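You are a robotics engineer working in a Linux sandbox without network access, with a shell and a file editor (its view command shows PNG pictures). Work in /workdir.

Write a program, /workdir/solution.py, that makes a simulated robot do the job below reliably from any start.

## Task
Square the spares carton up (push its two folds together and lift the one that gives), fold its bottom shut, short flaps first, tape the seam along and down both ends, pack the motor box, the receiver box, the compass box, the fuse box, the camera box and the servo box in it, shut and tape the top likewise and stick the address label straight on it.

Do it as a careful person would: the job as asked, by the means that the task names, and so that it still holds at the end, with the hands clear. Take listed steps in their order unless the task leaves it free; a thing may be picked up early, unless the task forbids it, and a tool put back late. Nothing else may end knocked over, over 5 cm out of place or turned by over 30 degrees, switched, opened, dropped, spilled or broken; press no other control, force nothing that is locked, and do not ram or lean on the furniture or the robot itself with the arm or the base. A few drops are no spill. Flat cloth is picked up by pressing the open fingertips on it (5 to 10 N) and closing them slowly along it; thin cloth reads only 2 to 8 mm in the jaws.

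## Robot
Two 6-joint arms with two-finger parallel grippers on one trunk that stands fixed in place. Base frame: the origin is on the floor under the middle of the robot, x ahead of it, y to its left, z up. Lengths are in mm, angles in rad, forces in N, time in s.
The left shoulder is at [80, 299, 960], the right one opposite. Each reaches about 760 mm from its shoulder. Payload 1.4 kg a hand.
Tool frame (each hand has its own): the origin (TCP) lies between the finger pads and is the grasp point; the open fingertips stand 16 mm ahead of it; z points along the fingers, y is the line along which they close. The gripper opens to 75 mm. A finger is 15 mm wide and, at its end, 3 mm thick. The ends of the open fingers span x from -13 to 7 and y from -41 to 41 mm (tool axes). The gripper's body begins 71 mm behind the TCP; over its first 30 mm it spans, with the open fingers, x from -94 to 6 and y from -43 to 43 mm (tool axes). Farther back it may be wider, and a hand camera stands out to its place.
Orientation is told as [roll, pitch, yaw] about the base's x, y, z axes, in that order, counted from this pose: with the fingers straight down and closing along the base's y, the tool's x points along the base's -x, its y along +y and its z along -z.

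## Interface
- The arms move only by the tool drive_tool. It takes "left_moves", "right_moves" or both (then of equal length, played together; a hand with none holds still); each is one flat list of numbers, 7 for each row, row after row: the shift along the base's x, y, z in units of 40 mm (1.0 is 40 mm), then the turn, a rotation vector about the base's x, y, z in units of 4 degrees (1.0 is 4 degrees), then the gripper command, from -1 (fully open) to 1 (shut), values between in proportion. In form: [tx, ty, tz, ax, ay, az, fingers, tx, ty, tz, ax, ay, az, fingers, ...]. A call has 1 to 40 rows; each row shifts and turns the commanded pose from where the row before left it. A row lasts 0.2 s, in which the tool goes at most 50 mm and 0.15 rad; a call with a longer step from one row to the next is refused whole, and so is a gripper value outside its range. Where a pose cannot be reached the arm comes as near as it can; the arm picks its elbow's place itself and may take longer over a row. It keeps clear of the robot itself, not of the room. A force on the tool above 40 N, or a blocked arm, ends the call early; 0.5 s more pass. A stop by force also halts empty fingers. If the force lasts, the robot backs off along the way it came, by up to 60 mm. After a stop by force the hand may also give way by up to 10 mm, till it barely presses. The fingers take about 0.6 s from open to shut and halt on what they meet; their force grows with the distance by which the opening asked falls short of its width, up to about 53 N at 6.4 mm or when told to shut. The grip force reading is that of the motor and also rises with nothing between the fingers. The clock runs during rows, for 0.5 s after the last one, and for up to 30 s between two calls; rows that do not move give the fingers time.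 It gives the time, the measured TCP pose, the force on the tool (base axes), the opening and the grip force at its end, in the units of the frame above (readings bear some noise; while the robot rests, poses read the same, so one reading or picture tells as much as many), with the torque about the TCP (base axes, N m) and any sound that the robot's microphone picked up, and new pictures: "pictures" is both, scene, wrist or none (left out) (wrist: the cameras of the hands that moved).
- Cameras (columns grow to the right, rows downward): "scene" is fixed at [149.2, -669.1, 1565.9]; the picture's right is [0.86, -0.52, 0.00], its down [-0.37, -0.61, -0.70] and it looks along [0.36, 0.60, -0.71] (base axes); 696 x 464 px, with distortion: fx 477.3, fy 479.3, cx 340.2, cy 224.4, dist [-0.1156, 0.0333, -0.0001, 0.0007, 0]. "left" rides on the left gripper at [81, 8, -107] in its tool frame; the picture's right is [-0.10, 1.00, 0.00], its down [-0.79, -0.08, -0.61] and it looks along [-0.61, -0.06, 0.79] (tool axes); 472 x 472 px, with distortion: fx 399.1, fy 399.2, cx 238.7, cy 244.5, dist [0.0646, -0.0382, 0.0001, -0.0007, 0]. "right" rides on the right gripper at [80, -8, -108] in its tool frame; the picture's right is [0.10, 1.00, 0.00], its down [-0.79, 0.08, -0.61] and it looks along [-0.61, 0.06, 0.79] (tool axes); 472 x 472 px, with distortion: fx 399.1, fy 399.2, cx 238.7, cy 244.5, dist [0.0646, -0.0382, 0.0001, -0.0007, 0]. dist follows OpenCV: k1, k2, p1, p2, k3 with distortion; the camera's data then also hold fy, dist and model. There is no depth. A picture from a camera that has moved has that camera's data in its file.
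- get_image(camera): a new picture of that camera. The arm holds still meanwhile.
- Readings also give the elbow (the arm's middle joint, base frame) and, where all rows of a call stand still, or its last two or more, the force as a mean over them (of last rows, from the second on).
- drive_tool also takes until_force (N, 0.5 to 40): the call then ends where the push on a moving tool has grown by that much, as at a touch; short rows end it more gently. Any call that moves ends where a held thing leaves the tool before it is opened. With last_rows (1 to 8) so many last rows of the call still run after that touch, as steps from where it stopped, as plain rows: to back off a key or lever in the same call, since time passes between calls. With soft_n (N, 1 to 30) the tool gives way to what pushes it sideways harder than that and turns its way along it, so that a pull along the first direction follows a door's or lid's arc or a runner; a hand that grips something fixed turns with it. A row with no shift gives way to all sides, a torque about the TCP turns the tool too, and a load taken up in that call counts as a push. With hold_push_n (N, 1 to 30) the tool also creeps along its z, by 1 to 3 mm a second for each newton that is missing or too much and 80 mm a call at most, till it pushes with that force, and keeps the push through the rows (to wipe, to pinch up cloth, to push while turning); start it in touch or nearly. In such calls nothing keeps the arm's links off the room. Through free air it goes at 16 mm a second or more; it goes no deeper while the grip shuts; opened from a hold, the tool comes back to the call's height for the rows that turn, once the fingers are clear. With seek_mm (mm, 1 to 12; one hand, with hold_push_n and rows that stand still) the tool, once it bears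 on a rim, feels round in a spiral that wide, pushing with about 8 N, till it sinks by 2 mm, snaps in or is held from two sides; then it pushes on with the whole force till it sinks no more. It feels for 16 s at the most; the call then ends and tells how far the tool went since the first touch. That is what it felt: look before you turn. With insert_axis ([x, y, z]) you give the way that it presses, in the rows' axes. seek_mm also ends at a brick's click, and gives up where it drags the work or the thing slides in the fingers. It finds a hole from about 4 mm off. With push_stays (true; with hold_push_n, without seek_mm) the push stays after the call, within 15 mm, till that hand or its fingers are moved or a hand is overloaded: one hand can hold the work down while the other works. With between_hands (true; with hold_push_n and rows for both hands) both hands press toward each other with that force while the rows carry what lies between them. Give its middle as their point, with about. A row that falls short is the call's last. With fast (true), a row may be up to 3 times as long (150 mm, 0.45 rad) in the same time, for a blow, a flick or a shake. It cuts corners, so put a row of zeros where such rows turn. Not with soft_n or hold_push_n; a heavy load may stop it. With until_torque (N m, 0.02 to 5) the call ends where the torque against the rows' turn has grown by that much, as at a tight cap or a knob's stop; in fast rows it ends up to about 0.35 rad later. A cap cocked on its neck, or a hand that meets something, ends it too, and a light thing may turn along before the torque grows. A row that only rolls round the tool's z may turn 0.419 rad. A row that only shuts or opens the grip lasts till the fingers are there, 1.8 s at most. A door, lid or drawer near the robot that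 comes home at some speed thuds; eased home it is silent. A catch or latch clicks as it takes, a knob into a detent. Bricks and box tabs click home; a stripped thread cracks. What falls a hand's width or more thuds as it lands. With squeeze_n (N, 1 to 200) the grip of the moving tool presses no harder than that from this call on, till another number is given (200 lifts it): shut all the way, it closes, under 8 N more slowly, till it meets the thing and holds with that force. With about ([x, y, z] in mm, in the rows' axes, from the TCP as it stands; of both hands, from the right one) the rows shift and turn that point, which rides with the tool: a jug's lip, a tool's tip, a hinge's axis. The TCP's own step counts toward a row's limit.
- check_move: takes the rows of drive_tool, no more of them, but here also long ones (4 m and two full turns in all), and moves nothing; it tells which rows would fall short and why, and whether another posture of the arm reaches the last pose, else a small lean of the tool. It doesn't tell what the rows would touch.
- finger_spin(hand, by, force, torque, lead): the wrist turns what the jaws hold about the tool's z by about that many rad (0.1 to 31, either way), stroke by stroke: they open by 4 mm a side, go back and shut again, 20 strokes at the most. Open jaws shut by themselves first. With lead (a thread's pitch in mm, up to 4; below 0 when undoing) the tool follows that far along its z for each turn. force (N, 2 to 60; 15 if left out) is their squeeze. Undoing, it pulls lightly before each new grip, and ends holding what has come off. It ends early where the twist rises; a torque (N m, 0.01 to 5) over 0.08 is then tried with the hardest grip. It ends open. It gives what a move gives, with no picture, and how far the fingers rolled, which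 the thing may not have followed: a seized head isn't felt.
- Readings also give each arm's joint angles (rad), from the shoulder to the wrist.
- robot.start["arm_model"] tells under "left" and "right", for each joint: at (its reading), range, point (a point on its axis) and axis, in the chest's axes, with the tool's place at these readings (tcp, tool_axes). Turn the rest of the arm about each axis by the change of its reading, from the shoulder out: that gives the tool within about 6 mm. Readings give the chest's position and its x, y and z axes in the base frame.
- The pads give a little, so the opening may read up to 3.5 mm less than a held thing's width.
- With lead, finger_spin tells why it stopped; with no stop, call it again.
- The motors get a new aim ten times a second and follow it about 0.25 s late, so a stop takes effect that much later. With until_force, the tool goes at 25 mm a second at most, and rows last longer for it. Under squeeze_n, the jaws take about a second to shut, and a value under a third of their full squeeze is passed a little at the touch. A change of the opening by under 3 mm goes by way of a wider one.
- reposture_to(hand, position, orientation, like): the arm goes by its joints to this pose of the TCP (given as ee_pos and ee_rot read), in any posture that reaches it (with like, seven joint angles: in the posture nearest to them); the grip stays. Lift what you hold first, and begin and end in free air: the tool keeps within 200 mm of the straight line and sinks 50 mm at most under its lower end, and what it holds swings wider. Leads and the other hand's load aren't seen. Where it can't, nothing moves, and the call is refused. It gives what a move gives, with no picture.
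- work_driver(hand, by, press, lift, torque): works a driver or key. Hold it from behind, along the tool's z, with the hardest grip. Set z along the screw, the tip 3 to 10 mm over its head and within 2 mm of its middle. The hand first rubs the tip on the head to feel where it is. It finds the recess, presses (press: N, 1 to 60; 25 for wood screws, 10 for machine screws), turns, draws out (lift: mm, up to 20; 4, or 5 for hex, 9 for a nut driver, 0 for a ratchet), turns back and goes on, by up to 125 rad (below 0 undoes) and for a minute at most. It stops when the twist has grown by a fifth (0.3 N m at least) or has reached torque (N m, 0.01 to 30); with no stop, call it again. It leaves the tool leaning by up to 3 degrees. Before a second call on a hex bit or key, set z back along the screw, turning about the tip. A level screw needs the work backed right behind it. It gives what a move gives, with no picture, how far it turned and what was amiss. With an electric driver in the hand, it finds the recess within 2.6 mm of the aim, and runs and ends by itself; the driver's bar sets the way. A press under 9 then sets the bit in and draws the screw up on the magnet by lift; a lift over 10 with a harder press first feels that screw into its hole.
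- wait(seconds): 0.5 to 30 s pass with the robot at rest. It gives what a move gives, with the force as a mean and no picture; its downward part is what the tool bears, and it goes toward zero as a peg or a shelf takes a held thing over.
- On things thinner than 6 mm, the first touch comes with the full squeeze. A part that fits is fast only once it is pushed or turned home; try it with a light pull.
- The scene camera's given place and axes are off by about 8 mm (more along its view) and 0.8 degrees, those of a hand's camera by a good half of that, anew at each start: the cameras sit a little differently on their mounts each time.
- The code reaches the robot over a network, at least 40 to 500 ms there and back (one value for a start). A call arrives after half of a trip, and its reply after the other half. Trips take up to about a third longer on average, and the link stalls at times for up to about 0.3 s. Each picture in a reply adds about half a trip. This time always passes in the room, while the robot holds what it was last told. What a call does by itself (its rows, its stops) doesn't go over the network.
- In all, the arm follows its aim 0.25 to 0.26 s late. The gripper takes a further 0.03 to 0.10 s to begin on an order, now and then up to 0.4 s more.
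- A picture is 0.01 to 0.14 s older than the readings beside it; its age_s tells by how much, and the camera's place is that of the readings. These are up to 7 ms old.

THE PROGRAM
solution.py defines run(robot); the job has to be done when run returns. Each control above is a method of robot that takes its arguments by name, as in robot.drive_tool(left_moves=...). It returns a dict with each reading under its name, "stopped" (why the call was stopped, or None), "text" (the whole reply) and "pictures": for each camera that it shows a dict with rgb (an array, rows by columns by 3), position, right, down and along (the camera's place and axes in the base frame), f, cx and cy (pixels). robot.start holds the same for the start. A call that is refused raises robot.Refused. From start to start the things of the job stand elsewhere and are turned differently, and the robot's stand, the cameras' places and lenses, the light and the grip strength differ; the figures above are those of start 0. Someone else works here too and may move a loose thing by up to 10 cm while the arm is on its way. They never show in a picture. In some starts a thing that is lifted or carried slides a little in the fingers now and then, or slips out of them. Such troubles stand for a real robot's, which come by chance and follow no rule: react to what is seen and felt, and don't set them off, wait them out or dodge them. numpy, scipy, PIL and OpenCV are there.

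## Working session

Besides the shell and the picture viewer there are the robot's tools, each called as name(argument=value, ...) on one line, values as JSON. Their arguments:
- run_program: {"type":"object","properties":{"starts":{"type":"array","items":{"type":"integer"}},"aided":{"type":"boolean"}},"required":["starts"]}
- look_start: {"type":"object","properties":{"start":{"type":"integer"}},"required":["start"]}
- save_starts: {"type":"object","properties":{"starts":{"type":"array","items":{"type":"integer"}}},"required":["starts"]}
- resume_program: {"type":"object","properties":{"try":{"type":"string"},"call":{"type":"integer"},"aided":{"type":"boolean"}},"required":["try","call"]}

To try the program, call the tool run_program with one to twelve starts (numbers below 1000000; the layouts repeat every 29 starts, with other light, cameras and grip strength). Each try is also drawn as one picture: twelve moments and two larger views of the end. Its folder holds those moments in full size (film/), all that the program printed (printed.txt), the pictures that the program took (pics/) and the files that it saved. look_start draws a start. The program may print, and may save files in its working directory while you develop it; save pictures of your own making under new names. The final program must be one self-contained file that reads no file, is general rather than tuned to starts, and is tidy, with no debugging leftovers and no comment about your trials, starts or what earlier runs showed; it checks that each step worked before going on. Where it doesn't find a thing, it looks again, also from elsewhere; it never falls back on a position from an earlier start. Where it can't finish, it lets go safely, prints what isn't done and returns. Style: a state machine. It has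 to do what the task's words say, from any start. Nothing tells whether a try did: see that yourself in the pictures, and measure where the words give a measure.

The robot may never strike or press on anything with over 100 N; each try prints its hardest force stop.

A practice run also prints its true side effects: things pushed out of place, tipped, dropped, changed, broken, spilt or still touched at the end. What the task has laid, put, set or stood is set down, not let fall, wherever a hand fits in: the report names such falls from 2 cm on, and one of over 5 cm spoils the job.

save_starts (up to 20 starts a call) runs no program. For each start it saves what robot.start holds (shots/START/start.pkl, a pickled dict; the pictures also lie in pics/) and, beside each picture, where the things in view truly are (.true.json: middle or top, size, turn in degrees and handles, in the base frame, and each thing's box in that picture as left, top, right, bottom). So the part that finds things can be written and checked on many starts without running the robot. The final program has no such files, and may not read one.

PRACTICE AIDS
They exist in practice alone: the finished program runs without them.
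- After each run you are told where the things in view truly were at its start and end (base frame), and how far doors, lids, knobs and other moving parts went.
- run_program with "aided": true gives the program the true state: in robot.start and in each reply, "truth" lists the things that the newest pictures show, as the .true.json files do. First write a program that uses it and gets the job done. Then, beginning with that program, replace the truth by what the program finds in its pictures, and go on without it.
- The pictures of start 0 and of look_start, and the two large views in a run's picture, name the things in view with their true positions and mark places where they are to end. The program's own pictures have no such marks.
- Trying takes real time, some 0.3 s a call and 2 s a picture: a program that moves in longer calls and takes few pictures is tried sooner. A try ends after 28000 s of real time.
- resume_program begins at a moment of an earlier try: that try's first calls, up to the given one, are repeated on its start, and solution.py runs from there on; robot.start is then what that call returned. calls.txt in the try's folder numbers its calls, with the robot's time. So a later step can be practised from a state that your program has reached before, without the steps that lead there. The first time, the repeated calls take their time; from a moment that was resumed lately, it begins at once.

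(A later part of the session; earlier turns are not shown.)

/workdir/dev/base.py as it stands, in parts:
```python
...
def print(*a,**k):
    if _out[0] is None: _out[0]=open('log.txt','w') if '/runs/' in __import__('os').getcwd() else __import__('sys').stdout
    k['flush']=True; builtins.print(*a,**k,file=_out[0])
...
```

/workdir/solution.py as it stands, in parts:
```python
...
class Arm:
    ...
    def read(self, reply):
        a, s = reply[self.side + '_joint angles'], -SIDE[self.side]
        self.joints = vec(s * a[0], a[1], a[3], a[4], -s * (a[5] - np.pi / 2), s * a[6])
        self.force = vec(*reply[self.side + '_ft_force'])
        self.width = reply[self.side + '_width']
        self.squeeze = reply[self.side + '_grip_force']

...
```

View /workdir/runs/093_start246/film.png

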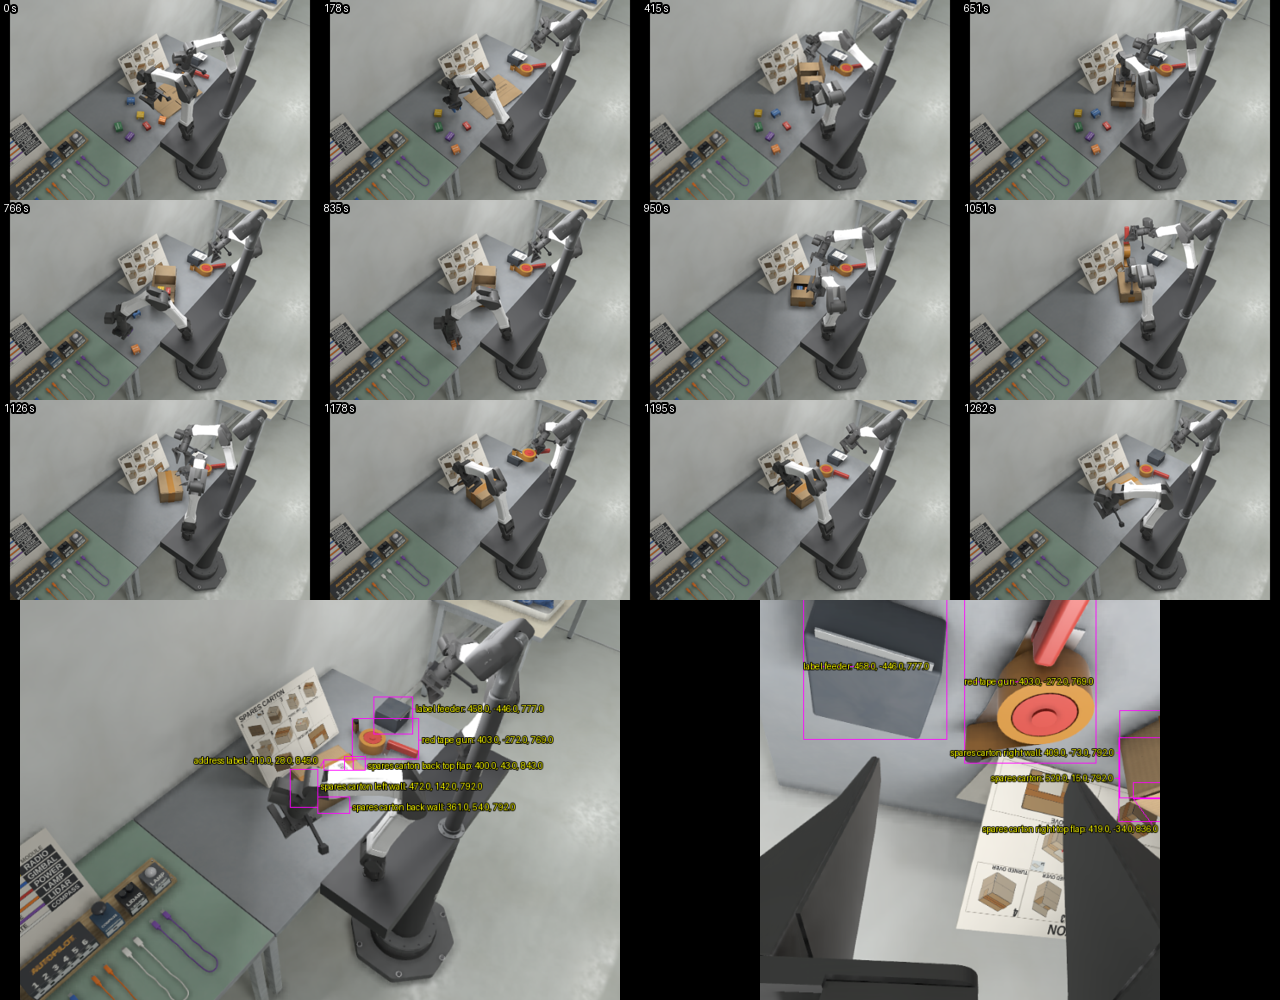

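View /workdir/runs/093_start244/film.png

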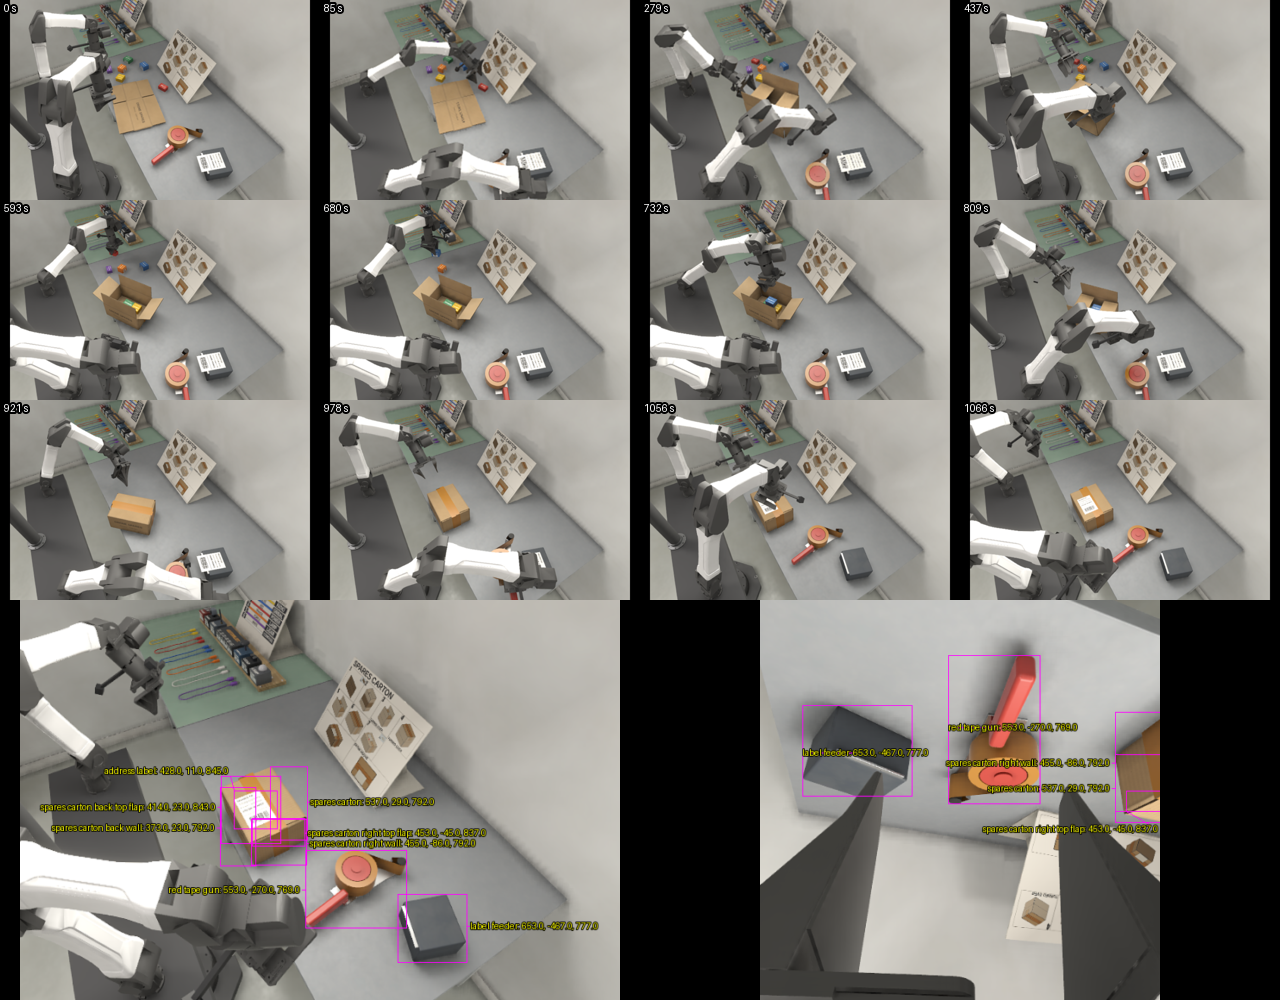

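```bash
cd /workdir && python3 - <<'E'
import glob
from PIL import Image, ImageDraw
ims=[]
for s in (242,243,245,247,248,249,250,259):
    fs=sorted(glob.glob(f'runs/093_start{s}/film/*.png'))
    im=Image.open(f'runs/093_start{s}/film.png').convert('RGB').crop((20,600,620,1000))
    ImageDraw.Draw(im).text((5,5),str(s),fill=(255,0,0))
    ims.append(im)
W=Image.new('RGB',(1800,1200))
for i,im in enumerate(ims): W.paste(im,(600*(i%3),400*(i//3)))
W.save('v/g.png')
E
grep -nE "open\(|imwrite|np\.save|pickle|truth|\.load\(|TODO|debug" solution.py | head; grep -nE "^import|^from" solution.py; python3 -c "import ast;ast.parse(open('solution.py').read());print('ok')"; for s in 242 243 244 245 246 247 248 249 250 259; do cmp runs/093_start$s/solution.py solution.py && echo -n "$s same; "; done
```

```text
1215:        self.held[side], arm.load = Hold(self.things.pop(name), grip.squared()), grip.squared().load(name)
1245:            hold.grip, arm.load = grip, grip.load(hold.lay.name)
2010:        arm.load = Grip.of(feeder, pinch, 0).load('label')
2035:        arm.load = grip.load('label')
2:import re
3:from collections import Counter
4:from contextlib import suppress
5:from dataclasses import dataclass, field, replace
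6:from functools import cached_property
7:from itertools import product
9:import cv2
10:import numpy as np
11:from numpy import cos, sin, radians as rad
12:from numpy.linalg import norm
13:from scipy.ndimage import map_coordinates
14:from scipy.optimize import least_squares
15:from scipy.spatial.transform import Rotation
ok
242 same; 243 same; 244 same; 245 same; 246 same; 247 same; 248 same; 249 same; 250 same; 259 same; 
```

View /workdir/v/g.png

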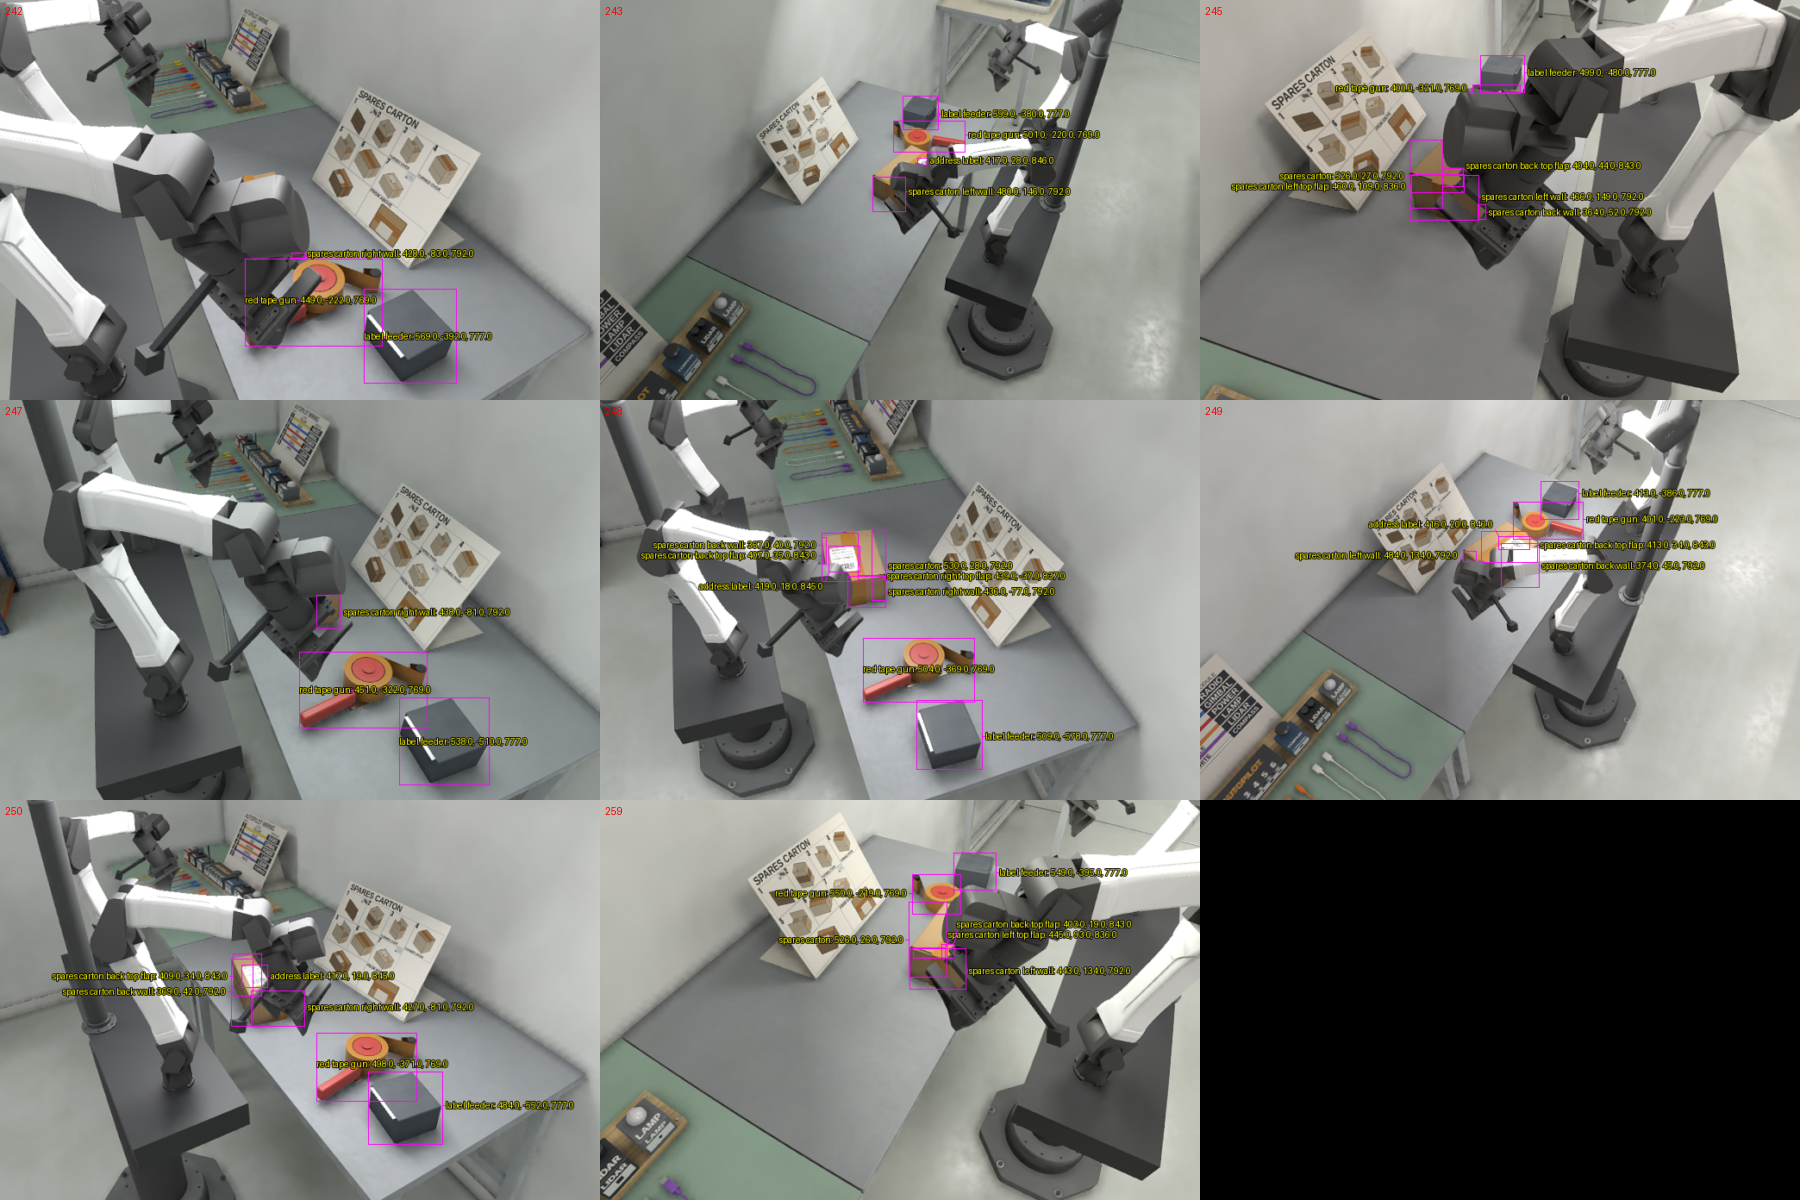

